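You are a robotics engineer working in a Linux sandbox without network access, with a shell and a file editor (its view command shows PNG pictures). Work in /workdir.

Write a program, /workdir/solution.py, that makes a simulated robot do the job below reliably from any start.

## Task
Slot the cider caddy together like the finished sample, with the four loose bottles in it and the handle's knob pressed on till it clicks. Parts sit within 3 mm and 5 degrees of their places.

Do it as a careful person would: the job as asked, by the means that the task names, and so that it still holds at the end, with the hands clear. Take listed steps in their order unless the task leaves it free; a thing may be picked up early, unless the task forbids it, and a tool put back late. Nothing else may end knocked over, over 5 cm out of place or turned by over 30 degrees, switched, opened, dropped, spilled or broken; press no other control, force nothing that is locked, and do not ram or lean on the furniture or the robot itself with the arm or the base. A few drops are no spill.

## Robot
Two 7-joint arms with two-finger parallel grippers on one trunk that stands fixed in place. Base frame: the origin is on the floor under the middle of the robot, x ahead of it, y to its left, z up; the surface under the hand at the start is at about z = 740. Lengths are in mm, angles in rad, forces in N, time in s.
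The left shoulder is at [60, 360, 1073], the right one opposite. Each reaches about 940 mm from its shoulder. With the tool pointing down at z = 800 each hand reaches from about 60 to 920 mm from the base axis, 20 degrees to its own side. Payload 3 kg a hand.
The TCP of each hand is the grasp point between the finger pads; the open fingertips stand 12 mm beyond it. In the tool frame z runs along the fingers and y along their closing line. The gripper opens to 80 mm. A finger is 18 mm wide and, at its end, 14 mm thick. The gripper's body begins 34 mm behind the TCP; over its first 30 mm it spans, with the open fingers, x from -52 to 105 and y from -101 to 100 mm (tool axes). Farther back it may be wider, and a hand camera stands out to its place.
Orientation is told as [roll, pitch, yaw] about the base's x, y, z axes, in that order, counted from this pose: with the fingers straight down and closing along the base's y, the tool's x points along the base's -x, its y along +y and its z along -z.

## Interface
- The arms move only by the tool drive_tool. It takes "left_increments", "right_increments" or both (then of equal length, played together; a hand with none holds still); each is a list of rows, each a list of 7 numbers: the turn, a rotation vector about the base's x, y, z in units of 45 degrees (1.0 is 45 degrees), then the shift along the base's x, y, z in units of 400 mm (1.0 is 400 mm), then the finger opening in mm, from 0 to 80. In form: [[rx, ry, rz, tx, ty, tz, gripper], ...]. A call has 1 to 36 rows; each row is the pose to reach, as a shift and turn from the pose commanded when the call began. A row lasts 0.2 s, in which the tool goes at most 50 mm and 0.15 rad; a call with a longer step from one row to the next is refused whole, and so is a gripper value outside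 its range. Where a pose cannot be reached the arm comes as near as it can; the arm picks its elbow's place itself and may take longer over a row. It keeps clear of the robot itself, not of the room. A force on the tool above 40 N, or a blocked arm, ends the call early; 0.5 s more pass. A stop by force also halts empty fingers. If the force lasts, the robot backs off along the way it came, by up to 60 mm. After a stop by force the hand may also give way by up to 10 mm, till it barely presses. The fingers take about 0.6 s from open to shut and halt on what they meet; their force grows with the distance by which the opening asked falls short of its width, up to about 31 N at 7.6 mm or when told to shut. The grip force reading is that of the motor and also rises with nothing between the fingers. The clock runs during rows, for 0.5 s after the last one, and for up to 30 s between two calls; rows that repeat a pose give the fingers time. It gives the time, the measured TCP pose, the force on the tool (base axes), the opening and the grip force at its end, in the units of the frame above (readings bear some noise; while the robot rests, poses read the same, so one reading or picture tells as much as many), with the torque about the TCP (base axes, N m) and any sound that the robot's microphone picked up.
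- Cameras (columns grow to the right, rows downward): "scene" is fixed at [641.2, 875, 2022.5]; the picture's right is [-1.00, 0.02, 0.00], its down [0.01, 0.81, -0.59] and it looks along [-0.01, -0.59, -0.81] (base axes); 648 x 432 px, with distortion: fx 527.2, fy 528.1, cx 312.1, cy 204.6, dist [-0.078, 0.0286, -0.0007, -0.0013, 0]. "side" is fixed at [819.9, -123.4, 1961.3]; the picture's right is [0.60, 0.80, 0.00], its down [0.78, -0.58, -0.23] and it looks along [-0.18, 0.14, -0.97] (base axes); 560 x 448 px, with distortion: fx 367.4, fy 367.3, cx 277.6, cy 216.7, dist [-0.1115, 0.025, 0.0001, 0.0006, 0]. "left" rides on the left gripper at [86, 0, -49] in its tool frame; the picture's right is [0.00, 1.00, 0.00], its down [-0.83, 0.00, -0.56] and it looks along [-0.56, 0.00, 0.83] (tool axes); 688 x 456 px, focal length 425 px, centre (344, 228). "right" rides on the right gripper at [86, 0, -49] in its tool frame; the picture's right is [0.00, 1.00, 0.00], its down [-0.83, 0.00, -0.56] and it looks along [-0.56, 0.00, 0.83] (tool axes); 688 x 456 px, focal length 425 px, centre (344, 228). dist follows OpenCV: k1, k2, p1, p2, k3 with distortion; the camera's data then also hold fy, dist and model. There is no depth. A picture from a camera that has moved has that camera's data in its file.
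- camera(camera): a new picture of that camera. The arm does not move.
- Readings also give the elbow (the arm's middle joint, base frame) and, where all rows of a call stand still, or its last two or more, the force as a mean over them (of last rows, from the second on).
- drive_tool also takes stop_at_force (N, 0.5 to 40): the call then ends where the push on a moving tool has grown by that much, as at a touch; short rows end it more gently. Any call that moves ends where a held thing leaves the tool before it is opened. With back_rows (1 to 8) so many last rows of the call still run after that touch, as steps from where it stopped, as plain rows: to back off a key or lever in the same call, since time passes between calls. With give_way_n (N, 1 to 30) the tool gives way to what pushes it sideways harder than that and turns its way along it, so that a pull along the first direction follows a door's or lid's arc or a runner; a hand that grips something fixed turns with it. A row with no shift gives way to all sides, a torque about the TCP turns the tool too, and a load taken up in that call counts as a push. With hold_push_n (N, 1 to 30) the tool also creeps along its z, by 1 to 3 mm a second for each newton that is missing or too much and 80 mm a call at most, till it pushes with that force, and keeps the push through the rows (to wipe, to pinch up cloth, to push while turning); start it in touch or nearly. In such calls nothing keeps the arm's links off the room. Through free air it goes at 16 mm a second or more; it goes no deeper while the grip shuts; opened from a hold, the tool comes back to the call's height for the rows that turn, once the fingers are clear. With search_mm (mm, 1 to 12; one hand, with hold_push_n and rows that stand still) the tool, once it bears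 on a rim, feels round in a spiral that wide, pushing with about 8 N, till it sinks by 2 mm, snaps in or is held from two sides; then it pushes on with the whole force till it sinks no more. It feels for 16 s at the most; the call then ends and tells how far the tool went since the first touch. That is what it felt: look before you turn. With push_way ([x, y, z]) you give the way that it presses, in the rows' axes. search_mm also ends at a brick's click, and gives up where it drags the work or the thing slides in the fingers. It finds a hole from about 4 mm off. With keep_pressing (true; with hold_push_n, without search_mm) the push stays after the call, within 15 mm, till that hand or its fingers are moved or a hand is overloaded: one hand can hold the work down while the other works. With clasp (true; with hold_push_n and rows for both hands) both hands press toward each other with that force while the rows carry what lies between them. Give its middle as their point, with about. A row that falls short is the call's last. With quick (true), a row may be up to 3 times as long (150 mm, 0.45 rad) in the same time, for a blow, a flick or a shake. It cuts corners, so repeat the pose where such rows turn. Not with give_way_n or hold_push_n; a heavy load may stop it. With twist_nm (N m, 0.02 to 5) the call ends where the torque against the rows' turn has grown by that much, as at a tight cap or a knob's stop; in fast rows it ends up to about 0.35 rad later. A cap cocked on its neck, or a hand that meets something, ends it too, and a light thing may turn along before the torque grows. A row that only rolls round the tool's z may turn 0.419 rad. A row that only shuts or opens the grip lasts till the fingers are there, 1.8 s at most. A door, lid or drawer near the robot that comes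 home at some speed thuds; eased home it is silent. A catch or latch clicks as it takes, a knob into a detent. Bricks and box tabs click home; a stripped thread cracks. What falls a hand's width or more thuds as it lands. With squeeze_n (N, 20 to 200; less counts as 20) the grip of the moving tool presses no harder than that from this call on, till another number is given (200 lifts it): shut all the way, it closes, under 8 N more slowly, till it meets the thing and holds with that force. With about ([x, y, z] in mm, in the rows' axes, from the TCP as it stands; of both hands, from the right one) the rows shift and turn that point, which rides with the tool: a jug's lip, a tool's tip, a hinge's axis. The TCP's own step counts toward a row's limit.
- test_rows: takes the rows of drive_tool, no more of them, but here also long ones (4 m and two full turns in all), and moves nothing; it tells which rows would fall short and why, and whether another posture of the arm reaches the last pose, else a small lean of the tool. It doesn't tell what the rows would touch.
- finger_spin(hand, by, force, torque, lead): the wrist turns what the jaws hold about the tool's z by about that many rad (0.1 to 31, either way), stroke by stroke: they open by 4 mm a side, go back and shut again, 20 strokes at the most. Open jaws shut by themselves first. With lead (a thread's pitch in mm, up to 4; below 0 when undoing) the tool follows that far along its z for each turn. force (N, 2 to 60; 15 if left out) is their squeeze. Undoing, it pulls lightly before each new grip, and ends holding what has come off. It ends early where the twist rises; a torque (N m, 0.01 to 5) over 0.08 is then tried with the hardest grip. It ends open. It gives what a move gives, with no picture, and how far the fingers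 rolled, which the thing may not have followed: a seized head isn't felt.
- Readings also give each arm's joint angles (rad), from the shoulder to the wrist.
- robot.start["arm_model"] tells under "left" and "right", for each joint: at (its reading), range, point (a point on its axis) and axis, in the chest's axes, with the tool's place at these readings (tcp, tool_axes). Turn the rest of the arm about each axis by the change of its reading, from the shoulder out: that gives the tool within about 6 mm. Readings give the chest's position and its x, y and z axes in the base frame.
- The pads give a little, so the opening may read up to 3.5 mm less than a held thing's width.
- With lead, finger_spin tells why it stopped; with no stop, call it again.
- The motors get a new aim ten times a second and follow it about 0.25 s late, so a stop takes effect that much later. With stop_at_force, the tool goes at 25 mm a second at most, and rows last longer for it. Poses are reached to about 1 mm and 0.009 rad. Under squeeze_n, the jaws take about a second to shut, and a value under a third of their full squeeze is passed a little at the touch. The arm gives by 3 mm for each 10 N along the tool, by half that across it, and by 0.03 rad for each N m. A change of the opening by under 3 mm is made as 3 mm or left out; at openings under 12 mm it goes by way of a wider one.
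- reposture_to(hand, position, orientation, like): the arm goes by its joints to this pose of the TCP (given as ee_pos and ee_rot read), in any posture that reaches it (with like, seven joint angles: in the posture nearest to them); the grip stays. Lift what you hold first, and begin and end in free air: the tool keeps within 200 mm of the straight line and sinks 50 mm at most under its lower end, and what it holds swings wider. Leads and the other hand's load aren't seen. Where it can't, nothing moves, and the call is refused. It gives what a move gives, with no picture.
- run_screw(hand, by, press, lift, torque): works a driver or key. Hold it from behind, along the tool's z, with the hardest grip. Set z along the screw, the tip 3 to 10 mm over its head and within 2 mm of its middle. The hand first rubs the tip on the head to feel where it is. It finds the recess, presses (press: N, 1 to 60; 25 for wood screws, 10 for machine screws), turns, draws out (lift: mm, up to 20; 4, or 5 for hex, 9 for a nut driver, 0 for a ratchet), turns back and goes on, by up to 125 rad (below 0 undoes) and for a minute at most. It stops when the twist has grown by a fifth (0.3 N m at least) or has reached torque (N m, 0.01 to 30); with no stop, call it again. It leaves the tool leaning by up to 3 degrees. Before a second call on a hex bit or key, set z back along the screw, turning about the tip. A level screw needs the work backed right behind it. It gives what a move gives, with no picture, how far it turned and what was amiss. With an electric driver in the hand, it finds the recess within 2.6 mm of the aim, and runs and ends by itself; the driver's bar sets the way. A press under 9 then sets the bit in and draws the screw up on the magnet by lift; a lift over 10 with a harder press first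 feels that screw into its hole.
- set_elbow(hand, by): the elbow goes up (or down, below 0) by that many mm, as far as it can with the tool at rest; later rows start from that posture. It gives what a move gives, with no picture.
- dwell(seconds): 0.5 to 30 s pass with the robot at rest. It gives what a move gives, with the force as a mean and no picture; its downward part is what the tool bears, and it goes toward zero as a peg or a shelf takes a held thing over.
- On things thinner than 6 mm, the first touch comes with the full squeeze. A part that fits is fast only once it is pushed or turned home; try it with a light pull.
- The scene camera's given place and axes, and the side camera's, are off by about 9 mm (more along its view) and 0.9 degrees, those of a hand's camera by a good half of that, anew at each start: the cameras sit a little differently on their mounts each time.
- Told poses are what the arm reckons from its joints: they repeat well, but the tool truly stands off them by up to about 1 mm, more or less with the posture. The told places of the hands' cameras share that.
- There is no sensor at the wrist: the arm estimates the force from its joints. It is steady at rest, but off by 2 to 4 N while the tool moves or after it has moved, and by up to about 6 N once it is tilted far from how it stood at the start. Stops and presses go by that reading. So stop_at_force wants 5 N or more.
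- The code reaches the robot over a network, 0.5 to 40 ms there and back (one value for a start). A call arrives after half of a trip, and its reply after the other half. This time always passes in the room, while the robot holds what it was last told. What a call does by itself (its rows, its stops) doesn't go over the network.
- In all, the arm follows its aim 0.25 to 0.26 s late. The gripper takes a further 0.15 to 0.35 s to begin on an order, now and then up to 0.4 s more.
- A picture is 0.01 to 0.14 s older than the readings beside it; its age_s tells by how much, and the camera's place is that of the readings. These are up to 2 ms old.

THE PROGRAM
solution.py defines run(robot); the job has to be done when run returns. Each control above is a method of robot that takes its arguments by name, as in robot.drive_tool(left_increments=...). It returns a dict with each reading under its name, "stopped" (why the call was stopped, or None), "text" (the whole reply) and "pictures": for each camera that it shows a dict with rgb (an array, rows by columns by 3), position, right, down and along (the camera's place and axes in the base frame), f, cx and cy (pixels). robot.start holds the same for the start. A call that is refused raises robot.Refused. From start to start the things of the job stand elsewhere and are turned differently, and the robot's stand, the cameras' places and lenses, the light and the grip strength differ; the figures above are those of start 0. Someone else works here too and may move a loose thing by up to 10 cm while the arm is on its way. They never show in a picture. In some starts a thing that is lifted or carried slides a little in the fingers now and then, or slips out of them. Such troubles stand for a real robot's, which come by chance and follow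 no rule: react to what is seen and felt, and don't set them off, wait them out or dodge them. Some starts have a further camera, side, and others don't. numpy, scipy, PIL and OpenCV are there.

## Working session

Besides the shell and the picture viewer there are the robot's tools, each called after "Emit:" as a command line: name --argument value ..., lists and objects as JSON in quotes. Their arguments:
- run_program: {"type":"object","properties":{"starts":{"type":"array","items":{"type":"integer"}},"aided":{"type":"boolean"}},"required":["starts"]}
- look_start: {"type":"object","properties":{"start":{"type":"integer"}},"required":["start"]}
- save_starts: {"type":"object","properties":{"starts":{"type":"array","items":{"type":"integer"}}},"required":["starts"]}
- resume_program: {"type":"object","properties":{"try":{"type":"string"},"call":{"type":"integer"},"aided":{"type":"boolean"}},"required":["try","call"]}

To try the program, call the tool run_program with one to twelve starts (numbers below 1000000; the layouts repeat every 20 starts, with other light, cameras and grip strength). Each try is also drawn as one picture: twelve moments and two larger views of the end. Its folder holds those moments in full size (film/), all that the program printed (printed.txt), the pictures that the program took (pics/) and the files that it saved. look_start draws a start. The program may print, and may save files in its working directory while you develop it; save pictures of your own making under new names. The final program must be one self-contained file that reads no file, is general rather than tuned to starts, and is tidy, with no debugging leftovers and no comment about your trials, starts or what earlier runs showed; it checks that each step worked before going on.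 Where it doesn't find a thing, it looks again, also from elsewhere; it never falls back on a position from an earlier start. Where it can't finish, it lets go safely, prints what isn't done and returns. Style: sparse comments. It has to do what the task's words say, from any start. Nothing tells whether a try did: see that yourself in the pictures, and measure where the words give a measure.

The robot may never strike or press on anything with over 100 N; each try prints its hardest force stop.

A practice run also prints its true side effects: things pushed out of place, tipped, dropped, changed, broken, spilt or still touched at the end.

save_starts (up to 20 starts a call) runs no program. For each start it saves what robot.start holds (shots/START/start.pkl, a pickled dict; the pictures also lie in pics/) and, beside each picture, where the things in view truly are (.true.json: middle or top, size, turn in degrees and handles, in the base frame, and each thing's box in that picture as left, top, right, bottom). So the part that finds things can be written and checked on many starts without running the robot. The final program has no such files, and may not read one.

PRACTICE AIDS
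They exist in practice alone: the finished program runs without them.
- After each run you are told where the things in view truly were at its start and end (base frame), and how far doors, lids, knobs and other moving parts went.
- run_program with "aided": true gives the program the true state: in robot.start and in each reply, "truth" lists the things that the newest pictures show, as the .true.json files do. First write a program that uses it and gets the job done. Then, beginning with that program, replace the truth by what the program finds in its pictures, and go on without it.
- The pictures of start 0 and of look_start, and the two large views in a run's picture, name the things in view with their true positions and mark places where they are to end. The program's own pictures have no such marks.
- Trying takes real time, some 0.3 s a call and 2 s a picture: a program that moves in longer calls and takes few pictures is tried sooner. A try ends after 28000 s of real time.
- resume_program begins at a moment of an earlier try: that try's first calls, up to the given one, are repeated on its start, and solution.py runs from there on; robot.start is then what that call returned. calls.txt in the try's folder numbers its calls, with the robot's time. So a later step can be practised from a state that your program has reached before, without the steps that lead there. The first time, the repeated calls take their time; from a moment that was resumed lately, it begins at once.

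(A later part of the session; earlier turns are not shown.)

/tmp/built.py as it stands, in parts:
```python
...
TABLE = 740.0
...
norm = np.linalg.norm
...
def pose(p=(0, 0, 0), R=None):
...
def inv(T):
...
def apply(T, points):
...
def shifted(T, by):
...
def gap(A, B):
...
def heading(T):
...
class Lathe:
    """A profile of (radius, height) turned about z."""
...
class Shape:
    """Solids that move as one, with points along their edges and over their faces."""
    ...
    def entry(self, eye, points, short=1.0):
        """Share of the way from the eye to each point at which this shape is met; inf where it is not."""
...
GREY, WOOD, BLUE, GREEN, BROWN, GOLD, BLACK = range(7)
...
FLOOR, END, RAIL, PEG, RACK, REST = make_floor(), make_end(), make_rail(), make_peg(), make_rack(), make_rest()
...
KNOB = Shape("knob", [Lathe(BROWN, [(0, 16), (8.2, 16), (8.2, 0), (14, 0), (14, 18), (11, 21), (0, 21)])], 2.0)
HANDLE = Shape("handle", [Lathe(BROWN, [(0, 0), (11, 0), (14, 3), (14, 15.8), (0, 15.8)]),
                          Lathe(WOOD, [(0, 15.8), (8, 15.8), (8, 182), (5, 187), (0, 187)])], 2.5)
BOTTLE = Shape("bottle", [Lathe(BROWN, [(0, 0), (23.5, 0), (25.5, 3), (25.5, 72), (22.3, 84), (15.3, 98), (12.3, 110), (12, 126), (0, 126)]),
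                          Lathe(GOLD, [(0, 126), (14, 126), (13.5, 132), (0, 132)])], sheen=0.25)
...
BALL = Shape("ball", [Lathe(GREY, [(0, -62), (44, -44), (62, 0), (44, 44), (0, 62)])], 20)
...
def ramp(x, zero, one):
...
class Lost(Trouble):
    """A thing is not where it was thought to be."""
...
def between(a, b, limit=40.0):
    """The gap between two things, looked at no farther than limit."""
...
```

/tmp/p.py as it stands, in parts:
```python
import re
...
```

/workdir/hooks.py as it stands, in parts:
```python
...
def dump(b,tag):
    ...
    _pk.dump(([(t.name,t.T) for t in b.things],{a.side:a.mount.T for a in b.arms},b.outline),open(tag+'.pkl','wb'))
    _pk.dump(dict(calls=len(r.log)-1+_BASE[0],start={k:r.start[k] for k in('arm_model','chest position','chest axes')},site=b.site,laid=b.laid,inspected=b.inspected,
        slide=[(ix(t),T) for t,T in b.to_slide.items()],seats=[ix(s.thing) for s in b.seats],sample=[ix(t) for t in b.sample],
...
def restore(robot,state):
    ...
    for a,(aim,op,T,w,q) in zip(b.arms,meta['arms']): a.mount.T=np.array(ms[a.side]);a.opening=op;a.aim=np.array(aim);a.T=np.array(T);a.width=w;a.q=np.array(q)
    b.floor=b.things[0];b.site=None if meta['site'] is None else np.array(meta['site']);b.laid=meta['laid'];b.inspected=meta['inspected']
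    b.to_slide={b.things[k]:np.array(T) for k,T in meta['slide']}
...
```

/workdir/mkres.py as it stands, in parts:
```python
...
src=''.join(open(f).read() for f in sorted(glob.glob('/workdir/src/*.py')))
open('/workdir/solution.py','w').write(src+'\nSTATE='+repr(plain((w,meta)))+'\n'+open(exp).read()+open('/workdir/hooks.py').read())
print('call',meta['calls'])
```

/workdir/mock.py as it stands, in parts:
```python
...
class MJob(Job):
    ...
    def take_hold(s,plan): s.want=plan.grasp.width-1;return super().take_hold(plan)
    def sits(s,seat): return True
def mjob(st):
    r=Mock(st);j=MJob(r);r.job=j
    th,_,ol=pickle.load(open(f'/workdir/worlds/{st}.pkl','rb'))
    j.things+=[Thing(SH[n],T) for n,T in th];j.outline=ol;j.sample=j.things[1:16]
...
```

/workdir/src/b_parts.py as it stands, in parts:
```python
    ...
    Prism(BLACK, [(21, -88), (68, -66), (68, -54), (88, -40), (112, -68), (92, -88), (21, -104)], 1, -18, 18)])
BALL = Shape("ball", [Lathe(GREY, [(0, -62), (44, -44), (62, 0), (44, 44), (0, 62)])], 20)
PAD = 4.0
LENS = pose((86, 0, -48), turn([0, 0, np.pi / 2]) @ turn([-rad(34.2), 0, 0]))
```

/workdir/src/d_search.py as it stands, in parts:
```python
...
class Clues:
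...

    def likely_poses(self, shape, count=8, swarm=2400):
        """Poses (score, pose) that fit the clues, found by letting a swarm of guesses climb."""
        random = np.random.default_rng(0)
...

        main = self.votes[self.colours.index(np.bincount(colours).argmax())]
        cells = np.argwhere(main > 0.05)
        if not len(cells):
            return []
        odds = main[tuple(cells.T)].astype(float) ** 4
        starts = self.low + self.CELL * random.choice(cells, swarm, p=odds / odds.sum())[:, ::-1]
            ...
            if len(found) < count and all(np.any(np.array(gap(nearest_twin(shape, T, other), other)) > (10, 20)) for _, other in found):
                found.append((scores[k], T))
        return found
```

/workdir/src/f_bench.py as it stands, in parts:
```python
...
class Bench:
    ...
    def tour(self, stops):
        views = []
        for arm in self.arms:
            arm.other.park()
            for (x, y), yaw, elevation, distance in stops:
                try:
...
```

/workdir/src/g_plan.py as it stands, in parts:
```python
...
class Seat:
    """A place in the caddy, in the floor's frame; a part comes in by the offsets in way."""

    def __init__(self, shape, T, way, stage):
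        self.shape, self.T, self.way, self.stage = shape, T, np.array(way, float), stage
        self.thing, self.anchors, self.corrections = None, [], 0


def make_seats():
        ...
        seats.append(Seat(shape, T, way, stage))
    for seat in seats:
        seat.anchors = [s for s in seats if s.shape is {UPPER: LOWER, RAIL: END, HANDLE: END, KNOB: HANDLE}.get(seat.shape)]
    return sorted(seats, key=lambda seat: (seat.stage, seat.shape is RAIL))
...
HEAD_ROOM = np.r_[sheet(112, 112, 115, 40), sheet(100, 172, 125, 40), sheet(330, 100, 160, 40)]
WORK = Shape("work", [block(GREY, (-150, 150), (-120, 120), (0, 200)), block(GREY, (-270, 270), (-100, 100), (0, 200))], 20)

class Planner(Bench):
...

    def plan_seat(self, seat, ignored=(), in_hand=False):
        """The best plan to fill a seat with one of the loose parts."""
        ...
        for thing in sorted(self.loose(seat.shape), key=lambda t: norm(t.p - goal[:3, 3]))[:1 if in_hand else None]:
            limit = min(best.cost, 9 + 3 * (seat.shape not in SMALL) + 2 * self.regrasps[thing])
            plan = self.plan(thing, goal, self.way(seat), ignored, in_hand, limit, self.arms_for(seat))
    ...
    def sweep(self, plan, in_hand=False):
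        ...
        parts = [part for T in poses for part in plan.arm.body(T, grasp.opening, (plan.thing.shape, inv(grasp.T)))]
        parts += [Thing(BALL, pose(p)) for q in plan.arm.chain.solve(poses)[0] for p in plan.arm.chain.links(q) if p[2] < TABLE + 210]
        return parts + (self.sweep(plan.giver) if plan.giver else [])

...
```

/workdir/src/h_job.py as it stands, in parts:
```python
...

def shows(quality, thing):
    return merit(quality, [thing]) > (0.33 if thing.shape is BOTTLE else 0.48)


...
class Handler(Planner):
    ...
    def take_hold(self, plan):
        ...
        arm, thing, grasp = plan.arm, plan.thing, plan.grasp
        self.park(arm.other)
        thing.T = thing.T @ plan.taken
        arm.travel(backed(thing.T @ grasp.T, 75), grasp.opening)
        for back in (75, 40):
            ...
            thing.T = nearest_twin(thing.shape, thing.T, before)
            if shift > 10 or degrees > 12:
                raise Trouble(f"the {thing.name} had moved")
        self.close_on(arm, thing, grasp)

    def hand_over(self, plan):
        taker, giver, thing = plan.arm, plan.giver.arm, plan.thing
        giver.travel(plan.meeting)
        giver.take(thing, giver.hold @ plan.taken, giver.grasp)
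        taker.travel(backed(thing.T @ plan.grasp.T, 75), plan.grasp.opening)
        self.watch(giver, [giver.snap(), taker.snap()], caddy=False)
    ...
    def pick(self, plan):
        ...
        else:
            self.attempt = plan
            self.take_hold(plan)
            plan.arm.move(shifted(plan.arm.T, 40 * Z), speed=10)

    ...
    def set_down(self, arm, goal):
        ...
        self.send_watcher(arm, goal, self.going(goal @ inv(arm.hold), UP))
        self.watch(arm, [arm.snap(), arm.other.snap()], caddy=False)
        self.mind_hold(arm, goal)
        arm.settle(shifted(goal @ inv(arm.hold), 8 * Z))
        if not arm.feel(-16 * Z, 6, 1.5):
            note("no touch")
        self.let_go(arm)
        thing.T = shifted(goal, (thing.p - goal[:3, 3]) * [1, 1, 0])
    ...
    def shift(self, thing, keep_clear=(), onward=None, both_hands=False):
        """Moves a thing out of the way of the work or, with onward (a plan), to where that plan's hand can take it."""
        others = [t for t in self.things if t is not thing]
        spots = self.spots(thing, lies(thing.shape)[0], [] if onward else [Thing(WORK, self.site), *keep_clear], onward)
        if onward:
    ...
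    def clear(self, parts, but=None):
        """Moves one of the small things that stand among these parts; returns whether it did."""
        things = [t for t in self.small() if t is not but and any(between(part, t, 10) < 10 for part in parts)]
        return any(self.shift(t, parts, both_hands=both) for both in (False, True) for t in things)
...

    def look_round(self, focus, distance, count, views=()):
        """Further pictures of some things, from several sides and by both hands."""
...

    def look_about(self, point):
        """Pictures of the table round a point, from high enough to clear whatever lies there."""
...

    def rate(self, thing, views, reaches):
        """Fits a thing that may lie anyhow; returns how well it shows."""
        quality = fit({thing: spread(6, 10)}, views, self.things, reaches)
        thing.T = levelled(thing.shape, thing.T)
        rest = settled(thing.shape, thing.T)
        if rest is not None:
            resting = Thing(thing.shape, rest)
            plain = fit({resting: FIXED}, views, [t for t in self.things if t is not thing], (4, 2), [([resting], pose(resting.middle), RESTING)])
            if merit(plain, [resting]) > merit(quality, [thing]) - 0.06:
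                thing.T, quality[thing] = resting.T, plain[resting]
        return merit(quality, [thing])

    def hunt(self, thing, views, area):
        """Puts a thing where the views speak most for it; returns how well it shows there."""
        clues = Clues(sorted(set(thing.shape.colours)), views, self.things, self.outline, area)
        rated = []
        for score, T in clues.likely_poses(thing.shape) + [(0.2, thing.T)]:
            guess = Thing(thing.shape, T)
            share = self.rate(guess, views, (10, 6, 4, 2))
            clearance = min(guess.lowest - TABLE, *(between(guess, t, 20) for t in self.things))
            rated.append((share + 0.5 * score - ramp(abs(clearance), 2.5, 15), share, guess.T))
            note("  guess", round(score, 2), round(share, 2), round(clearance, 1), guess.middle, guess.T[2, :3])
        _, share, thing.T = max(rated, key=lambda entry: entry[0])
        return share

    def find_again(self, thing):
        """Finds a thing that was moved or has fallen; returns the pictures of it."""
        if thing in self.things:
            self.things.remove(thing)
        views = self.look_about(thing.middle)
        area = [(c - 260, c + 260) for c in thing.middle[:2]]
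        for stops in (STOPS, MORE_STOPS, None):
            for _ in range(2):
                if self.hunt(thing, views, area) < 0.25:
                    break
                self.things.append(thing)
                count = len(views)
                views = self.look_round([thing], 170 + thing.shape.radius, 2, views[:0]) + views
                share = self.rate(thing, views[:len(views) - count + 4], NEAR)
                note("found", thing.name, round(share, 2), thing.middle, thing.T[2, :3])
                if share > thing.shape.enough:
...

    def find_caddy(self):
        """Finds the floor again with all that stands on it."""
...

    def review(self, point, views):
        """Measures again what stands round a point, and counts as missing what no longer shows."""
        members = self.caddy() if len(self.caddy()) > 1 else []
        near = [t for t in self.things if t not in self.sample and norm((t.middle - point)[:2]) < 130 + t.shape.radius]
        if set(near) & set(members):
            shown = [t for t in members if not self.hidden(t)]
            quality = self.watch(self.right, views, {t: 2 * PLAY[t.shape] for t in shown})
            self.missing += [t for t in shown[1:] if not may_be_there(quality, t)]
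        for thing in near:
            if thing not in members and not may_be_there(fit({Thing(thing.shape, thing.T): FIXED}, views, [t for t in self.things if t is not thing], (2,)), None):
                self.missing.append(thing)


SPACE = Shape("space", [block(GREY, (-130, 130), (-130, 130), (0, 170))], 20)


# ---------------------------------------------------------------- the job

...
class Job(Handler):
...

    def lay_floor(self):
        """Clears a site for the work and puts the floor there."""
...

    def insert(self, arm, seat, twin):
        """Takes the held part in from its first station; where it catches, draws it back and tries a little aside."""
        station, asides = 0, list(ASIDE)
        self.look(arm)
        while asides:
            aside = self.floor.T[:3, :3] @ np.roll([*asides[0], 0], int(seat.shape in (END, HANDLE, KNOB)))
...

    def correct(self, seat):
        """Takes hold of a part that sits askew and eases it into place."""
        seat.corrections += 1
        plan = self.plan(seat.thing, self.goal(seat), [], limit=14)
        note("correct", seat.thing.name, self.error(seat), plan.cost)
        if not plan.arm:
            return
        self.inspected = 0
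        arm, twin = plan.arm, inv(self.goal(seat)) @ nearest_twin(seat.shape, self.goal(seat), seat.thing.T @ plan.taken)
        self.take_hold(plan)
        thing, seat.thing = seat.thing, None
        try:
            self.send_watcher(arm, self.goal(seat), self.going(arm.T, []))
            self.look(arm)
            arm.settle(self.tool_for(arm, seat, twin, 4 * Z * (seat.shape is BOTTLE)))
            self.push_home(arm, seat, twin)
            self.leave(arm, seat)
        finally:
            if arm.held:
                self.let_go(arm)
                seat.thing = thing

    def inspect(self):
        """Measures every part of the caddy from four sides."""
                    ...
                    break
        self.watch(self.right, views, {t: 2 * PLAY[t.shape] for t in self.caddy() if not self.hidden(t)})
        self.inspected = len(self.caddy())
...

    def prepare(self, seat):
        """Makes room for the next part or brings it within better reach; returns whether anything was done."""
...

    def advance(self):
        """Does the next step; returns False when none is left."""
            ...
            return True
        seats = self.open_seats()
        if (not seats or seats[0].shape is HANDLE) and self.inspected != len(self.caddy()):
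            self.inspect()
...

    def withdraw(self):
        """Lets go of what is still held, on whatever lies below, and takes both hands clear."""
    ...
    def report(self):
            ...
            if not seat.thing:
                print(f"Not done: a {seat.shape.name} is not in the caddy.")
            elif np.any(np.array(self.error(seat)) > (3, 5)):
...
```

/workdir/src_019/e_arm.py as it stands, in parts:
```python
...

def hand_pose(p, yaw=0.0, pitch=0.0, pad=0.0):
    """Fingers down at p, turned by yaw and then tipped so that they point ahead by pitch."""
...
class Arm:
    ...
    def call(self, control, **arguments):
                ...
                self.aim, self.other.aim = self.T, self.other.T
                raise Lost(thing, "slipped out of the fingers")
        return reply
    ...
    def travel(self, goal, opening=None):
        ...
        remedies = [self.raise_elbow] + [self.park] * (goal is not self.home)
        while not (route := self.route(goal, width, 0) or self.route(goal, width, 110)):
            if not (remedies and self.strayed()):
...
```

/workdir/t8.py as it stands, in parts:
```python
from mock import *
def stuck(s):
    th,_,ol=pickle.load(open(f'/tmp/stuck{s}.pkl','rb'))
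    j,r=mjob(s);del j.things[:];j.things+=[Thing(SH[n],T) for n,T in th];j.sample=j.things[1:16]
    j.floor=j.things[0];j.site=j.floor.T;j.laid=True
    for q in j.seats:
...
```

```bash
cd /workdir && cat > q.py <<'EOF'
from p import *
sub(H,'''def shows(quality, thing):
    return merit(quality, [thing]) > (0.33 if thing.shape is BOTTLE else 0.48)
''','''def enough(thing):
    """The share of a thing's outline that has to be found; glass gives weak edges."""
    return 0.33 if thing.shape is BOTTLE else 0.48


def shows(quality, thing):
    return merit(quality, [thing]) > enough(thing)
''')
sub(H,'''            if shift > 10 or degrees > 12:
                raise''','''            if shift > 10 or degrees > 12:
                self.attempt = None
                raise''')
sub(H,'''            self.attempt = plan
            self.take_hold(plan)
''','''            self.take_hold(plan)
''')
sub(H,'''        self.park(arm.other)
        thing.T = thing.T @ plan.taken
''','''        self.park(arm.other)
        self.attempt, thing.T = plan, thing.T @ plan.taken
''')
sub(H,'''        giver.travel(plan.meeting)
''','''        giver.travel(plan.meeting)
        self.attempt = plan
''')
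sub(H,'''        self.watch(arm, [arm.snap(), arm.other.snap()], caddy=False)
        self.mind_hold(arm, goal)
        arm.settle(shifted(goal @ inv(arm.hold), 8 * Z))
        if not arm.feel(-16 * Z, 6, 1.5):
            note("no touch")
''','''        low = arm.T
        with suppress(Trouble):
            self.watch(arm, [arm.snap(), arm.other.snap()], caddy=False)
            self.mind_hold(arm, goal)
            low = shifted(goal @ inv(arm.hold), 8 * Z)
        arm.settle(low)
        if not arm.feel(Z * (TABLE - 8 - thing.lowest), 6, 1.5):
            note("no touch")
''')
cut(H,'    def look_round(self','    def look_about(','''    def look_round(self, focus, distance, count):
        """Pictures of some things from several sides, by both hands where they reach."""
        views, y = [], focus[0].middle[1]
        near, far = sorted(self.arms, key=lambda arm: -arm.sign * y)
        for arm in [near] * (count // 2) + [far if abs(y) < 200 and count > 2 else near] * (count // 2):
            self.park(arm.other)
            with suppress(NoWay):
                views.append(self.glance(arm, focus, distance, unlike=views))
        return views

''')
cut(H,'    def rate(self','    def find_caddy(','''    def rate(self, thing, views, reaches):
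        """Fits a thing that may lie anyhow; returns how well it shows."""
        others, slack = [t for t in self.things if t is not thing], dict.fromkeys(views, spread(0.7, 0.1))
        share = merit(fit({thing: spread(6, 10)}, views, others, reaches, slack=slack), [thing])
        thing.T = levelled(thing.shape, thing.T)
        resting = Thing(thing.shape, settled(thing.shape, thing.T))
        if resting.T is not None:
            quality = fit({resting: FIXED}, views, others, (4, 2), [([resting], pose(resting.middle), spread(15, 0.01, 0.01, 8))], slack=slack)
            if merit(quality, [resting]) > share - 0.06:
                share, thing.T = merit(quality, [resting]), resting.T
        return share

    def hunt(self, thing, views, area):
        """Puts a thing where the views speak most for it; returns how well it shows there."""
        clues = Clues(sorted(set(thing.shape.colours)), views, self.things, self.outline, area)
        hunches = [thing.T] + [self.goal(seat) for seat in self.open_seats() if seat.shape is thing.shape]
        rated = []
        for score, T in clues.likely_poses(thing.shape, hunches):
            guess = Thing(thing.shape, T)
            share = self.rate(guess, views, (10, 6, 4, 2))
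            clearance = min(guess.lowest - TABLE, *(between(guess, t, 20) for t in self.things))
            rated.append((share + 0.5 * score - ramp(abs(clearance), 2.5, 15), share, guess.T))
            note("  guess", round(score, 2), round(share, 2), round(clearance, 1), guess.middle, guess.T[2, :3])
        _, share, thing.T = max(rated, key=lambda entry: entry[0])
        return share

    def find_again(self, thing):
        """Finds a thing that was moved or has fallen; returns the pictures taken for it."""
        if thing in self.things:
            self.things.remove(thing)
        views = self.look_about(thing.middle)
        area = [(c - 260, c + 260) for c in thing.middle[:2]]
        for stops in (STOPS, MORE_STOPS, []):
            for _ in range(2):
                if self.hunt(thing, views, area) < 0.25:
                    break
                self.things.append(thing)
                views += self.look_round([thing], 170 + thing.shape.radius, 2)
                share = self.rate(thing, views, NEAR)
                note("found", thing.name, round(share, 2), thing.middle, thing.T[2, :3])
                if share > enough(thing):
                    return views
                self.things.remove(thing)
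            views, area = views + self.tour(stops), ROOM
        raise Stuck(f"the {thing.name} cannot be found")

''')
cut(H,'    def review(self','SPACE = ','''    def review(self, point, views):
        """Measures again what stands round a point; returns what no longer shows."""
        members = [t for t in self.caddy() if len(self.caddy()) > 1]
        near = [t for t in self.things if t not in self.sample and norm((t.middle - point)[:2]) < 130 + t.shape.radius]
        quality = {}
        if set(near) & set(members):
            quality = self.watch(self.right, views, {t: 2 * PLAY[t.shape] for t in members if not self.hidden(t)})
        for thing in near:
            if thing not in members:
                before = thing.T
                quality.update(fit({thing: FIXED}, views, self.things, NEAR, [([thing], pose(thing.middle), ON_TABLE)]))
                thing.T = thing.T if shows(quality, thing) and gap(before, thing.T)[0] > 2 else before
        note("review", *[f"{t.name} {q[0]:.2f}/{q[1]}" for t, q in quality.items()])
        return [t for t in quality if not may_be_there(quality, t)]


''')
sub(D,'''def likely_poses(self, shape, count=8, swarm=2400):
        """Poses (score, pose) that fit the clues, found by letting a swarm of guesses climb."""''','''def likely_poses(self, shape, hunches, count=8, swarm=2400):
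        """The hunches (poses) with their scores, and poses that fit the clues, found by letting a swarm of guesses climb."""''')
sub(D,'''        main = self.votes''','''        given = [(score(T[None, :3, :3], apply(T, shape.middle)[None])[0], T) for T in hunches]
        main = self.votes''')
sub(D,"            return []\n","            return given\n")
sub(D,"                found.append((scores[k], T))\n        return found","                found.append((scores[k], T))\n        return given + found")

sub(E_,'''def hand_pose(''','''class Slipped(Lost):
    def __init__(self, thing):
        super().__init__(thing, "slipped out of the fingers")


def hand_pose(''')
sub(E_,'raise Lost(thing, "slipped out of the fingers")','raise Slipped(thing)')

sub(G,'''        self.thing, self.anchors, self.corrections = None, [], 0
''','''        self.thing, self.anchors, self.corrections = None, [], 0
        self.depth = {END: 50, HANDLE: 171, KNOB: 14}.get(shape, 6)
''')
sub(G,'''comes in by the offsets in way."""

    def __init__(self, shape''','''comes in by the offsets in way and stays once it is within depth."""

    def __init__(self, shape''')
sub(G,'def plan_seat(self, seat, ignored=(), in_hand=False):','def plan_seat(self, seat, ignored=(), in_hand=False, leeway=0):')
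sub(G,'9 + 3 * (seat.shape not in SMALL) + 2 * self.regrasps[thing])','9 + leeway + 3 * (seat.shape not in SMALL) + 2 * self.regrasps[thing])')

# job
sub(H,'''    def lay_floor(self):''','''    def adopt(self, thing):
        """Counts a thing as part of the caddy if it is in an open seat, or well on its way in; returns whether it did."""
        for seat in self.seats:
            if self.laid and seat.shape is thing.shape and not seat.thing:
                T = nearest_twin(thing.shape, thing.T, self.goal(seat))
                short = self.short(seat, thing)
                shift, degrees = gap(shifted(T, short * self.inward(seat)), self.goal(seat))
                if -12 < short < seat.depth and shift < 6 + short / 8 and degrees < 10:
                    seat.thing, seat.corrections, thing.T = thing, 0, T
                    return True
        return False

    def lay_floor(self):''')
sub(H,'''    def insert(self, arm, seat, twin):
        """Takes the held part in from its first station; where it catches, draws it back and tries a little aside."""
        station, asides = 0, list(ASIDE)
        self.look(arm)
''','''    def insert(self, arm, seat, twin, station=0):
        """Takes the held part in from a station of its way; where it catches, draws it back and tries a little aside."""
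        asides = list(ASIDE)
        self.look(arm)
        self.mind_hold(arm, self.goal(seat) @ twin)
''')
cut(H,'    def correct(self','    def inspect(','''    def correct(self, seat):
        """Takes hold of a part that sits askew or short of its place and eases it home."""
        thing, far = seat.thing, self.short(seat, seat.thing) > 6
        seat.corrections += 1
        plan = self.plan(thing, self.goal(seat), self.way(seat) if far else [], limit=14, arms=self.arms_for(seat))
        note("correct", thing.name, self.error(seat), plan.cost)
        if not plan.arm:
            return
        self.inspected = 0
        arm, twin = plan.arm, inv(self.goal(seat)) @ nearest_twin(seat.shape, self.goal(seat), thing.T @ plan.taken)
        self.take_hold(plan)
        seat.thing = None
        self.watch_seat(arm, seat, twin)
        self.look(arm)
        back = max(self.short(seat, thing), -3 * self.inward(seat)[2])
        arm.settle(self.tool_for(arm, seat, twin, -back * self.inward(seat)))
        if not self.push_home(arm, seat, twin) and far:
            self.draw_back(arm, seat, self.way(seat)[-1])
            self.insert(arm, seat, twin, len(seat.way) - 1)
        self.leave(arm, seat)

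''')
cut(H,'        views = []\n        for arm in self.arms:\n            self.park(arm.other)\n            for _ in range(2):','        self.watch(self.right, views, {t: 2 * PLAY[t.shape] for t in self.caddy()','''        views = self.look_round(self.caddy(), 300, 4)
''')
cut(H,'    def prepare(self','    def advance(','''    def make_way(self, plan, in_hand=False):
        return bool(plan.arm) and self.clear(self.sweep(plan, in_hand), plan.thing)

    def serve(self, seat, plan):
        if plan.arm:
            self.fill(seat, plan)
        return bool(plan.arm)

    def work_on(self, seat):
        """Fills a seat, else makes room for that or brings a part within better reach; returns whether anything was done."""
        parts, goal, way = self.loose(seat.shape), self.goal(seat), self.way(seat)

        def handover(ignored):
            return min((self.plan_handover(t, goal, way, ignored, arms=self.arms_for(seat)) for t in parts), key=lambda plan: plan.cost)

        if self.serve(seat, self.plan_seat(seat)) or self.make_way(self.plan_seat(seat, self.small())):
            return True
        onward = self.plan_seat(seat, self.small(), in_hand=True, leeway=6)
        return bool(onward.arm) and (
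            self.make_way(onward, in_hand=True)
            or (seat.shape in (*SMALL, HANDLE) and any(self.shift(t, onward=onward) for t in parts))
            or self.serve(seat, self.plan_seat(seat, leeway=6)) or self.serve(seat, handover(()))
            or any(self.shift(t, onward=onward, both_hands=both) for both in (False, True) for t in parts)
            or any(self.make_way(plan) for t in parts for arm in self.arms for plan in self.takes(arm, t, self.small())[:1])
            or self.make_way(handover(self.small())) or self.serve(seat, self.plan_seat(seat, leeway=20)))

''')
cut(H,'''        for seat in seats:
            plan = self.plan_seat(seat)''','    def withdraw(','''        if seats and not any(self.work_on(seat) for seat in seats):
            raise Stuck(f"no way to bring the {seats[0].shape.name} to its place")
        return bool(seats)

    def put_away(self, arm):
        """Puts down what an arm holds, wherever there is room."""
        thing, arm.grasp = arm.held, Grasp(inv(arm.hold), arm.grasp.width)
        arm.feel(40 * Z, 10, 5)
        self.park(arm.other)
        for lie in lies(thing.shape):
            for spot in self.spots(thing, lie, [Thing(WORK, self.site)]):
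                twin = self.putting(arm, arm.grasp, thing.shape, spot, UP, arm.obstacles())[1]
                if twin is not None:
                    with suppress(NoWay):
                        return self.set_down(arm, spot @ twin)
        raise Stuck(f"no place to put the {thing.name} down")

    def free_hands(self):
        """Empties the hands and lifts them clear."""
        for arm in sorted(self.arms, key=lambda arm: bool(arm.held)):
            if arm.held and not self.adopt(arm.held):
                self.put_away(arm)
            elif arm.opening == 0 and arm.width > 3:
                arm.held = None
                arm.grip(min(arm.width + 14, 80))
            if arm.T[2, 3] < TABLE + 260:
                arm.feel(-50 * arm.T[:3, 2], 10, 5)
                arm.feel(Z * max(1, TABLE + 260 - arm.T[2, 3]), 10, 5)

    def recover(self):
        """Frees the hands and finds what is missing, and whatever that has knocked."""
        self.free_hands()
        sought = []
        while self.missing:
            thing, point = self.missing[0], self.missing[0].middle
            for seat in self.seats:
                seat.thing = None if seat.thing is thing else seat.thing
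            views = self.find_caddy() if thing is self.floor and len(self.caddy()) > 1 else self.find_again(thing)
            self.adopt(thing)
            sought.append(self.missing.pop(0))
            self.missing += [t for t in self.review(point, views) if t not in sought + self.missing]

    def learn_from(self, trouble):
        """Notes what has to be sought, and shuns a grasp that has failed."""
        plan, self.attempt = self.attempt, None
        if isinstance(trouble, Lost) and trouble.thing not in self.missing:
            self.missing.append(trouble.thing)
        if plan and not (isinstance(trouble, Slipped) and plan.grasp in GRASPS[plan.thing.shape]):
            self.misses.update([(plan.thing, plan.arm), (plan.thing, plan.arm, plan.grasp)])

    def build(self):
        troubled, setbacks = False, 0
        for _ in range(90):
            try:
                if troubled:
                    self.recover()
                troubled, self.attempt, self.known_takes = False, None, {}
                if not self.advance():
                    return
            except Trouble as trouble:
                print(f"Setback: {trouble}.")
                note("TROUBLE", trouble)
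                self.learn_from(trouble)
                troubled, setbacks = True, setbacks + 1
                if setbacks > 20:
                    break
        raise Stuck("too many setbacks")

''')
sub(H,'''        seats = self.open_seats()
        if (not seats''','''        seats, self.site = self.open_seats(), self.floor.T
        if (not seats''')
sub(H,'Not done: a {seat','Not done: one {seat',2)
sub('hooks.py',"site=b.site,","floor=ix(b.floor),site=b.site,")
sub('hooks.py',"b.floor=b.things[0];","b.floor=b.things[meta.get('floor') or 0];")
EOF
python3 q.py; sed -i 's/j.floor=j.things\[0\]/j.floor=j.loose(FLOOR)[0]/' t8.py; (python3 t.py 4 7 2>&1 | sh sum.sh > /tmp/m1 &  python3 t.py 6 8 2>&1| sh sum.sh >/tmp/m2; wait); cat /tmp/m1 /tmp/m2
```

```text
Still running in the background as job /tmp/bash_jobs.1000/d12023e9eadf (pid 6669).
```

```bash
cd /workdir && kill 6675; sleep 1; cat /tmp/m1; cat > t.py <<'EOF'
from mock import *
import signal
class TO(BaseException): pass
def h(*a): raise TO('timeout')
signal.signal(signal.SIGALRM,h)
for s in map(int,sys.argv[1:]):
    j,r=mjob(s);t0=time.time()
    print('=====',s);signal.alarm(270)
    try: j.build()
    except (Trouble,Stuck,TO) as e:
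        print("FAIL",e,[f.name for f in traceback.extract_tb(e.__traceback__)]);pickle.dump(([(t.name,t.T) for t in j.things],None,j.outline),open(f'/tmp/stuck{s}.pkl','wb'))
    print('cpu %.0f'%(time.time()-t0),max(HI+[0]),'calls',r.n,'t %.0f'%r.t,flush=True)
    HI.clear();cv2.imwrite(f'v/m{s}.png',top(j))
EOF
(python3 t.py 7 2>&1 | sh sum.sh > /tmp/m1 &  python3 t.py 17 2>&1| sh sum.sh >/tmp/m2; wait); cat /tmp/m1 /tmp/m2
```

```text
#4 rehearsal [558.  64. 740.] 58.00000000000001 [0.   0.67 4.13 3.97 0.53 0.7  3.68 2.03 2.39 3.39 0.49 0.45 0.5  0.36 5.53 4.66]
[>peg r 2.1] low:l:4.1 upp:r:4.0 end:l:0.5 end:r:0.7 peg:l:5.9 rai:r:2.0 rai:l:2.4 [>peg r 2.7] peg:l:4.4 bot:l:1.1 bot:l:1.1 bot:r:0.9 bot:r:1.5 han:l:5.5 kno:r:6.9 cpu 129 [105, 25, 114, 147, 82, 117, 45, 179, 194, 34, 233, 124, 194, 254, 191, 222, 166] calls 386 t 822

#7 rehearsal [558. -40. 740.] 98.0 [0.   0.8  4.49 3.93 0.6  0.55 5.6  3.48 2.13 2.2  0.52 0.42 0.45 0.38 5.77 2.41]
[>peg r 2.4] [>knob r 7.7] low:l:4.5 upp:r:3.9 end:l:0.6 end:r:0.6 [>peg l 10.4] [>peg l 2.6] [>peg l 1.9] [>peg l 2.6] [>peg l 2.6] [>peg l 1.9] [>peg l 2.6] [>peg l 2.6] [>peg l 1.9] [>peg l 2.6] [>peg l 2.6] [>peg l 1.9] [>peg l 2.6] [>peg l 2.6] [>peg l 1.9] [>peg l 2.6] [>peg l 2.6] [>peg l 1.9] [>peg l 2.6] [>peg l 2.6] [>peg l 1.9] [>peg l 2.6] [>peg l 2.6] [>peg l 1.9] [>peg l 2.6] [>peg l 2.6] [>peg l 1.9] [

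#7 rehearsal [558. -40. 740.] 98.0 [0.   0.8  4.49 3.93 0.6  0.55 5.6  3.48 2.13 2.2  0.52 0.42 0.45 0.38 5.77 2.41]
[>peg r 2.4] [>knob r 7.7] low:l:4.5 upp:r:3.9 end:l:0.6 end:r:0.6 [>peg l 10.4] [>peg l 2.6] [>peg l 1.9] [>peg l 2.6] [>peg l 2.6] [>peg l 1.9] [>peg l 2.6] [>peg l 2.6] [>peg l 1.9] [>peg l 2.6] [>peg l 2.6] [>peg l 1.9] [>peg l 2.6] [>peg l 2.6] [>peg l 1.9] [>peg l 2.6] [>peg l 2.6] [>peg l 1.9] [>peg l 2.6] [>peg l 2.6] [>peg l 1.9] [>peg l 2.6] [>peg l 2.6] [>peg l 1.9] [>peg l 2.6] [>peg l 2.6] [>peg l 1.9] F
cpu 270 190 calls 591 t 1260

#17 stuck at end
rehearsal [590.  64. 740.] 106.0 [ 0.    0.6   4.54  4.19  0.53 27.5 ]
rehearsal [582.  24. 740.] 98.0 [0.   0.68 4.35 4.14 0.61 0.48 4.1  3.67 2.07 2.35 0.44 0.33 0.54 0.47 4.04 2.55]
slide rack [-12.64  33.71  -0.11] 0.7626292823548828
low:l:4.4 upp:r:4.1 end:l:0.6 end:r:0.5 [>peg r 4.9] peg:l:6.0 [>bottle r 1.7] peg:r:5.4 rai:r:2.1 rai:l:2.4 bot:l:1.0 bot:r:1.8 bot:r:1.3 bot:l:1.7 han:l:4.0 kno:r:5.6 cpu 106 324 calls 395 t 831
```

```bash
cd /workdir && cat > q.py <<'EOF'
from t8 import *
j=stuck(7)
print([(t.p,heading(t.T)) for t in j.loose(PEG)])
for seat in j.open_seats()[:2]:
    print(seat.T[:3,3])
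    for kw in (dict(),dict(ignored=j.small()),dict(ignored=j.small(),in_hand=True,leeway=6)):
        p=j.plan_seat(seat,**kw);print(list(kw),p.cost,p.arm and (p.arm.side,p.thing.p,p.grasp.T[:3,2]))
        if p.arm:
            parts=j.sweep(p,'in_hand' in kw);print([(t.name,t.p,[(part.name,round(between(part,t,10))) for part in parts if between(part,t,10)<10]) for t in j.small() if any(between(part,t,10)<10 for part in parts)])
cv2.imwrite('v/a.png',top(j,S=.6))
EOF
python3 q.py
```

```text
[(array([492., 472., 740.]), np.float64(35.67003861795019)), (array([ 492., -476.,  740.]), np.float64(145.6893664945707))]
[88.9  0.   3. ]
[] inf None
['ignored'] 7.170128699478745 ('left', array([492., 472., 740.]), array([ 0.  ,  0.62, -0.79]))
[('peg', array([492., 472., 740.]), [('peg', 0), ('peg', 2), ('peg', -7)])]
['ignored', 'in_hand', 'leeway'] 5.600726739200097 ('left', array([492., 472., 740.]), array([ 0.  ,  0.62, -0.79]))
[]
[-88.9   0.    3. ]
[] 4.803608974095691 ('right', array([ 492., -476.,  740.]), array([-0.  , -0.89, -0.45]))
[('peg', array([ 492., -476.,  740.]), [('peg', 0), ('peg', -7)])]
['ignored'] 4.803608974095691 ('right', array([ 492., -476.,  740.]), array([-0.  , -0.89, -0.45]))
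[('peg', array([ 492., -476.,  740.]), [('peg', 0), ('peg', -7)])]
['ignored', 'in_hand', 'leeway'] 3.4839356305354237 ('right', array([ 492., -476.,  740.]), array([-0.  , -0.89, -0.45]))
[]
```

View /workdir/v/a.png

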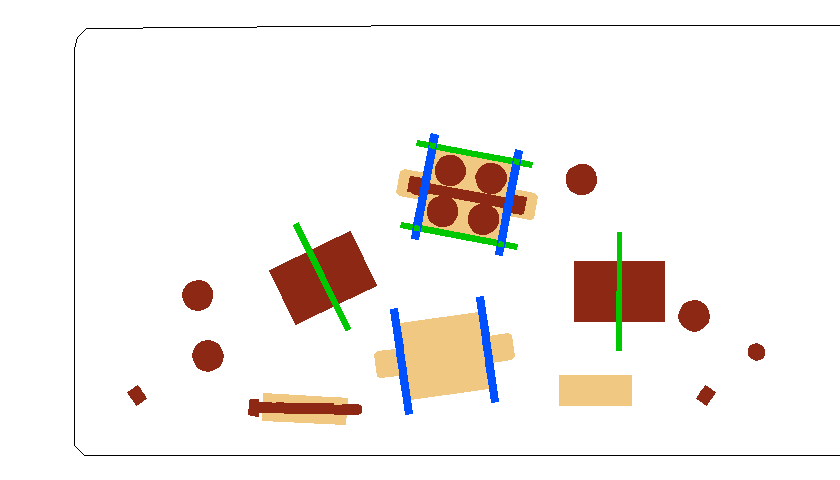

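```bash
cd /workdir && cat > q.py <<'EOF'
from p import *
sub(B,'''BALL = Shape("ball", [Lathe(GREY, [(0, -62), (44, -44), (62, 0), (44, 44), (0, 62)])], 20)
''','')
sub(G,'''WORK = Shape(''','''BALLS = [Shape("ball", [Lathe(GREY, [(r * np.sin(a), -r * np.cos(a)) for a in np.linspace(0, np.pi, 9)])], 30) for r in Chain.BALLS]
WORK = Shape(''')
sub(G,'''        parts += [Thing(BALL, pose(p)) for q in plan.arm.chain.solve(poses)[0] for p in plan.arm.chain.links(q) if p[2] < TABLE + 210]
''','''        balls = [Thing(ball, pose(p)) for q in plan.arm.chain.solve(poses)[0] for ball, p in zip(BALLS, plan.arm.chain.links(q))]
        parts += [ball for ball in balls if ball.lowest < TABLE + 150]
''')
sub(H,'''        others = [t for t in self.things if t is not thing]
        spots = self.spots(thing, lies''','''        if onward and self.regrasps[thing] > 2:
            return False
        others = [t for t in self.things if t is not thing]
        spots = self.spots(thing, lies''')
sub(H,"between(part, t, 10) < 10 for part in parts","between(part, t, 12) < 12 for part in parts")
EOF
python3 q.py; (python3 t.py 7 13 2>&1 | sh sum.sh > /tmp/m1 &  python3 t.py 14 15 2>&1| sh sum.sh >/tmp/m2; wait); cat /tmp/m1 /tmp/m2
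```

```text
#7 rehearsal [558. -40. 740.] 98.0 [0.   0.8  4.49 3.93 0.6  0.55 5.6  3.48 2.13 2.2  0.52 0.42 0.45 0.38 5.77 2.41]
[>peg r 2.4] [>knob r 7.7] low:l:4.5 upp:r:3.9 end:l:0.6 end:r:0.6 [>peg l 10.4] [>peg l 2.6] [>peg l 1.9] [>peg r 13.6] [>peg l 4.0] [>peg l 1.6] rai:l:2.1 peg:l:4.9 rai:r:2.6 FAIL no way to bring the peg to its place ['<module>', 'build', 'advance']
cpu 143 274 calls 297 t 655

#13 rehearsal [622.  24. 740.] 50.0 [0.   0.85 3.59 4.69 0.5  0.67 5.08 4.83 2.15 2.04 0.58 0.55 0.43 0.29 5.52 4.81]
[>peg r 1.6] (nw) slide holder [  0. -36.   0.] 3.3077754097086
low:l:3.6 upp:r:4.7 end:l:0.5 end:r:0.7 [>peg r 2.8] peg:l:6.7 [>peg r 7.1] peg:l:7.2 rai:l:2.1 rai:r:2.0 bot:l:1.1 bot:l:1.1 bot:r:1.1 bot:r:0.9 han:l:5.5 kno:r:7.0 cpu 97 324 calls 409 t 861

#14 rehearsal [590.  32. 740.] 90.0 [0.   0.61 3.46 3.93 0.57 0.55 3.52 4.54 2.12 2.28 0.45 0.35 0.53 0.45 6.17 2.64]
[>knob r 5.5] Setback: no clear way for the right arm.
(nw) low:l:3.5 upp:r:3.9 end:l:0.6 end:r:0.6 peg:l:5.2 peg:r:5.5 rai:r:2.1 rai:l:2.3 bot:l:1.2 bot:l:1.7 bot:r:0.8 bot:r:1.2 han:l:6.2 kno:r:7.4 cpu 124 254 calls 366 t 767

#15 rehearsal [702. -56. 740.] 106.0 [0.   4.46 4.14 4.11 0.59 0.7  4.99 2.3  5.99 3.94 0.55 1.37 0.47 0.6  3.96 2.96]
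[>peg l 2.8] [>bottle l 0.8] low:l:4.1 upp:r:4.1 end:l:0.6 end:r:0.7 [>bottle l 1.3] peg:l:6.6 rai:l:2.3 rai:r:6.0 [>bottle r 1.4] (nw) peg:r:5.1 (nw) bot:l:1.2 bot:r:2.2 bot:r:1.6 bot:l:4.0 han:l:4.0 kno:r:5.8 cpu 90 325 calls 408 t 828
```

```bash
cd /workdir && cat > q.py <<'EOF'
from t8 import *
j=stuck(7)
print([(t.name,t.p,heading(t.T)) for t in j.small()])
for seat in j.open_seats()[:2]:
    print(seat.T[:3,3])
    for kw in (dict(leeway=20),dict(ignored=j.small(),leeway=20),dict(ignored=j.small(),in_hand=True,leeway=6)):
        p=j.plan_seat(seat,**kw);print(list(kw),p.cost,p.arm and (p.arm.side,p.thing.p,p.grasp.T[:3,2]))
        if p.arm:
            parts=j.sweep(p,'in_hand' in kw);print([(t.name,t.p,[(part.name,round(between(part,t,12))) for part in parts if between(part,t,12)<12]) for t in j.small() if any(between(part,t,12)<12 for part in parts)])
            poses=j.going(p.goal@p.put@p.grasp.T,p.way);q,aw=p.arm.chain.solve(poses);print(aw)
            for t in j.things:
                r=[round(p.arm.room(T,[t],p.grasp.release,NOTHING,qq,14)) for T,qq in zip(poses,q)]
                if min(r)<10: print('   ',t.name,t.p,r)
cv2.imwrite('v/a.png',top(j,S=.6))
EOF
python3 q.py
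```

```text
[('peg', array([492., 472., 740.]), np.float64(35.67003861795019)), ('knob', array([ 564., -560.,  740.]), np.float64(-46.582164664961354)), ('bottle', array([ 851.62, -268.25,  739.41]), np.float64(-16.75127385521151)), ('bottle', array([658.23, 371.37, 739.11]), np.float64(-2.037631844643622)), ('bottle', array([ 624.43, -455.93,  740.38]), np.float64(-1.015932313020058)), ('bottle', array([557.63, 354.23, 739.34]), np.float64(2.345791186725976))]
[-88.9   0.    3. ]
['leeway'] inf None
['ignored', 'leeway'] inf None
['ignored', 'in_hand', 'leeway'] 3.4839356305354237 ('right', array([492., 472., 740.]), array([-0.  , -0.89, -0.45]))
[]
[0. 0. 0. 0. 0. 0.]
    floor [558. -40. 740.] [8, 14, 14, 14, 14, 14]
    end [ 568.06 -111.6   740.  ] [5, 5, 12, 14, 5, 5]
```

```bash
cd /workdir && timeout 200 python3 t7.py 14 2>&1 | cut -c1-150 | head -40
```

```text
14 no clear way for the right arm ['<module>', 'advance', 'lay_floor', '<genexpr>', 'shift', 'set_down', 'travel']
right knob [ 718.29 -121.09  797.32] [ 0.  0. -1.] -65.85950338696827 -> [ 732. -428.  782.] [-0. -0. -1.] -5.859503738709762
   [ 732. -428.  782.] [-0. -0. -1.] 0.0 19 60 [-0.3  0.8  0.3  1.7 -0.3  0.7  0.2]
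   [ 732. -428.  820.] [-0. -0. -1.] 0.0 19 60 [-0.3  0.7  0.3  1.7 -0.3  0.8  0.2]
   [ 732. -428.  860.] [-0. -0. -1.] 0.0 19 60 [-0.3  0.7  0.3  1.7 -0.2  0.8  0.1]
   [ 732. -428.  900.] [-0. -0. -1.] 0.0 19 60 [-0.3  0.6  0.3  1.7 -0.2  0.9  0.1]
   [ 732. -428.  940.] [-0. -0. -1.] 0.0 27 60 [-0.3  0.5  0.3  1.7 -0.2  1.   0.1]
   [ 732. -428.  980.] [-0. -0. -1.] 0.0 30 60 [-0.3  0.5  0.3  1.6 -0.2  1.   0.1]
   [ 732. -428. 1020.] [-0. -0. -1.] 0.0 30 60 [-0.3  0.4  0.3  1.6 -0.1  1.1  0.1]
   [ 732. -428. 1060.] [-0. -0. -1.] 0.0 30 60 [-0.3  0.4  0.3  1.5 -0.1  1.2  0.1]
   [ 732. -428. 1120.] [-0. -0. -1.] 0.0 30 60 [-0.3  0.4  0.3  1.4 -0.1  1.3  0.1]
   [ 732. -428. 1190.] [-0. -0. -1.] 0.4 30 60 [-0.3  0.4  0.3  1.2 -0.1  1.5  0.1]
   [ 732. -428.  852.] [-0. -0. -1.] 0.0 19 60 [-0.3  0.7  0.3  1.7 -0.2  0.8  0.1]
   [ 732. -428.  900.] [-0. -0. -1.] 0.0 19 60 [-0.3  0.6  0.3  1.7 -0.2  0.9  0.1]
   [ 732. -428.  940.] [-0. -0. -1.] 0.0 27 60 [-0.3  0.5  0.3  1.7 -0.2  1.   0.1]
   [ 732. -428.  980.] [-0. -0. -1.] 0.0 30 60 [-0.3  0.5  0.3  1.6 -0.2  1.   0.1]
   [ 732. -428. 1020.] [-0. -0. -1.] 0.0 30 60 [-0.3  0.4  0.3  1.6 -0.1  1.1  0.1]
   [ 732. -428. 1060.] [-0. -0. -1.] 0.0 30 60 [-0.3  0.4  0.3  1.5 -0.1  1.2  0.1]
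   [ 732. -428. 1120.] [-0. -0. -1.] 0.0 30 60 [-0.3  0.4  0.3  1.4 -0.1  1.3  0.1]
   [ 732. -428. 1190.] [-0. -0. -1.] 0.4 30 60 [-0.3  0.4  0.3  1.2 -0.1  1.5  0.1]
   [ 732. -428. 1190.] [ 0.  0. -1.] 0.4 30 60 [-0.3  0.4  0.3  1.2 -0.1  1.5  0.1]
   [ 732. -428. 1060.] [ 0.  0. -1.] 0.0 30 60 [-0.3  0.4  0.3  1.5 -0.1  1.2  0.1]
   [ 732. -428.  980.] [ 0.  0. -1.] 0.0 30 60 [-0.3  0.5  0.3  1.6 -0.2  1.   0.1]
   [ 732. -428.  900.] [ 0.  0. -1.] 0.0 19 60 [-0.3  0.6  0.3  1.7 -0.2  0.9  0.1]
   [ 732. -428.  820.] [ 0.  0. -1.] 0.0 19 60 [-0.3  0.7  0.3  1.7 -0.3  0.8  0.2]
   [ 613. -416. 1190.] [ 0.  0. -1.] 0.0 30 60 [-0.3 -0.   0.2  1.8  0.   1.4 -0. ]
   [ 613. -416. 1060.] [ 0.  0. -1.] 0.0 30 60 [-0.3  0.   0.2  2.1 -0.   1.1  0. ]
   [ 613. -416.  980.] [ 0.  0. -1.] 0.0 30 60 [-0.3  0.1  0.3  2.2 -0.   0.9  0. ]
   [ 613. -416.  900.] [ 0.  0. -1.] 0.0 30 60 [-0.4  0.3  0.3  2.2 -0.1  0.7  0.1]
   [ 613. -416.  820.] [ 0.  0. -1.] 0.0 -1 60 [-0.4  0.5  0.3  2.2 -0.2  0.5  0.2]
```

```bash
cd /workdir && cat > q.py <<'EOF'
from p import *
sub(E_,"while not (route := self.route(goal, width, 0) or self.route(goal, width, 110)):","while not (route := next(filter(None, (self.route(goal, width, narrow) for narrow in (0, 110, 260))), None)):")
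sub('mock.py',"    def sits(s,seat): return True\n","""    def sits(s,seat): return True
    def advance(s):
        s.k=getattr(s,'k',0)+1;pickle.dump(([(t.name,t.T) for t in s.things],None,s.outline),open(f'/tmp/stuck{s.st}_{s.k}.pkl','wb'));return super().advance()
""")
sub('mock.py',"r=Mock(st);j=MJob(r);r.job=j","r=Mock(st);j=MJob(r);r.job=j;j.st=st")
sub('t8.py',"def stuck(s):","def stuck(s,k=''):")
sub('t8.py',"f'/tmp/stuck{s}.pkl'","f'/tmp/stuck{s}{k}.pkl'")
EOF
python3 q.py; (python3 t.py 7 2>&1 | sh sum.sh > /tmp/m1 &  python3 t.py 14 2>&1| sh sum.sh >/tmp/m2; wait); cat /tmp/m2
cat > e1.py <<'EOF'
from t8 import *
j=stuck(int(sys.argv[1]),sys.argv[2])
print([(t.name,t.p[:2].round()) for t in j.small()])
for seat in j.open_seats()[:1]:
    print(seat.T[:3,3])
    for kw in (dict(leeway=20),dict(ignored=j.small(),leeway=20),dict(ignored=j.small(),in_hand=True,leeway=6)):
        p=j.plan_seat(seat,**kw);print(list(kw),p.cost,p.arm and (p.arm.side,p.thing.p,p.grasp.T[:3,2]))
        if p.arm:
            parts=j.sweep(p,'in_hand' in kw);print([(t.name,t.p,[(part.name,round(between(part,t,12))) for part in parts if between(part,t,12)<12]) for t in j.small() if any(between(part,t,12)<12 for part in parts)])
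            poses=j.going(p.goal@p.put@p.grasp.T,p.way)+([] if 'in_hand' in kw else j.coming(p.thing.T@p.taken@p.grasp.T));q,aw=p.arm.chain.solve(poses);print(aw)
            for t in j.things:
                r=[round(p.arm.room(T,[t],p.grasp.release,NOTHING,qq,14)) for T,qq in zip(poses,q)]
                if min(r)<10: print('   ',t.name,t.p,r)
cv2.imwrite('v/a.png',top(j,S=.6))
EOF
python3 e1.py 7 _10
```

```text
#14 rehearsal [590.  32. 740.] 90.0 [0.   0.61 3.46 3.93 0.57 0.55 3.52 4.54 2.12 2.28 0.45 0.35 0.53 0.45 6.17 2.64]
[>knob r 5.5] Setback: no clear way for the right arm.
(nw) low:l:3.5 upp:r:3.9 end:l:0.6 end:r:0.6 peg:l:5.2 peg:r:5.5 rai:r:2.1 rai:l:2.3 bot:l:1.2 bot:l:1.7 bot:r:0.8 bot:r:1.2 han:l:6.2 kno:r:7.4 cpu 117 254 calls 366 t 767
[('peg', array([492., 472.])), ('peg', array([ 492., -476.])), ('knob', array([ 564., -560.])), ('bottle', array([ 852., -268.])), ('bottle', array([658., 371.])), ('bottle', array([ 624., -456.])), ('bottle', array([558., 354.]))]
[88.9  0.   3. ]
['leeway'] inf None
['ignored', 'leeway'] 6.54933933617951 ('left', array([492., 472., 740.]), array([ 0.  ,  0.62, -0.79]))
[('peg', array([492., 472., 740.]), [('finger', 11), ('finger', 11), ('peg', 0), ('peg', 2), ('peg', -7)])]
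[2.13 1.66 1.87 1.58 1.95 1.77 0.   0.   0.   0.  ]
    floor [558. -40. 740.] [8, 14, 14, 14, 14, 14, 14, 14, 14, 14]
    end [547.94  31.6  740.  ] [4, 4, 11, 14, 4, 4, 14, 14, 14, 14]
    bottle [557.63 354.23 739.34] [1, 14, 3, 13, 5, 13, 14, 14, 14, 14]
    peg [492. 472. 740.] [14, 14, 14, 14, 14, 14, 6, 14, 14, 14]
['ignored', 'in_hand', 'leeway'] 5.600726739200097 ('left', array([492., 472., 740.]), array([ 0.  ,  0.62, -0.79]))
[]
[2.13 1.66 1.87 1.58 1.95 1.77]
    floor [558. -40. 740.] [8, 14, 14, 14, 14, 14]
    end [547.94  31.6  740.  ] [4, 4, 11, 14, 4, 4]
    bottle [557.63 354.23 739.34] [1, 14, 3, 13, 5, 13]
```

```bash
cd /workdir && cat > q.py <<'EOF'
from p import *
sub(G,"for r in Chain.BALLS]","for r in Chain.BALLS + 15]")
EOF
python3 q.py; cat > e2.py <<'EOF'
from mock import *
j,r=mjob(14);NOTE_FILE[0]=open('/dev/null','w')
try:
    for k in range(3): j.advance()
except NoWay as e:
    a=j.right;T=a.T
    for dz in range(0,300,20):
        U=shifted(T,dz*Z);q,aw=a.chain.solve([U]);print(dz,aw,[(t.name,round(a.room(U,[t],q=q[0]))) for t in a.obstacles() if a.room(U,[t],q=q[0])<30])
EOF
python3 e2.py & python3 t.py 7 | sh sum.sh; wait
```

```text
0 [0.85] [('upper divider', 27)]
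20 [0.85] []
40 [0.84] []
60 [0.83] []
80 [0.82] []
100 [0.81] []
120 [0.79] []
140 [0.78] []
160 [0.76] []
180 [0.75] []
200 [0.74] []
220 [0.72] []
240 [0.71] []
260 [0.7] []
280 [0.69] []

#7 rehearsal [558. -40. 740.] 98.0 [0.   0.8  4.49 3.93 0.6  0.55 5.6  3.48 2.13 2.2  0.52 0.42 0.45 0.38 5.77 2.41]
[>peg r 2.4] [>knob r 7.7] low:l:4.5 upp:r:3.9 end:l:0.6 end:r:0.6 [>bottle l 1.2] [>peg r 4.6] peg:l:7.7 peg:r:4.8 rai:l:2.1 rai:r:2.6 bot:l:0.9 bot:l:1.0 bot:r:1.0 bot:r:1.7 han:l:5.8 kno:r:5.4 cpu 127 274 calls 413 t 874/tmp/built.py:930: UserWarning: Gimbal lock detected. Setting third angle to zero since it is not possible to uniquely determine all angles.
  reply = getattr(self.robot, control)(**arguments)
```

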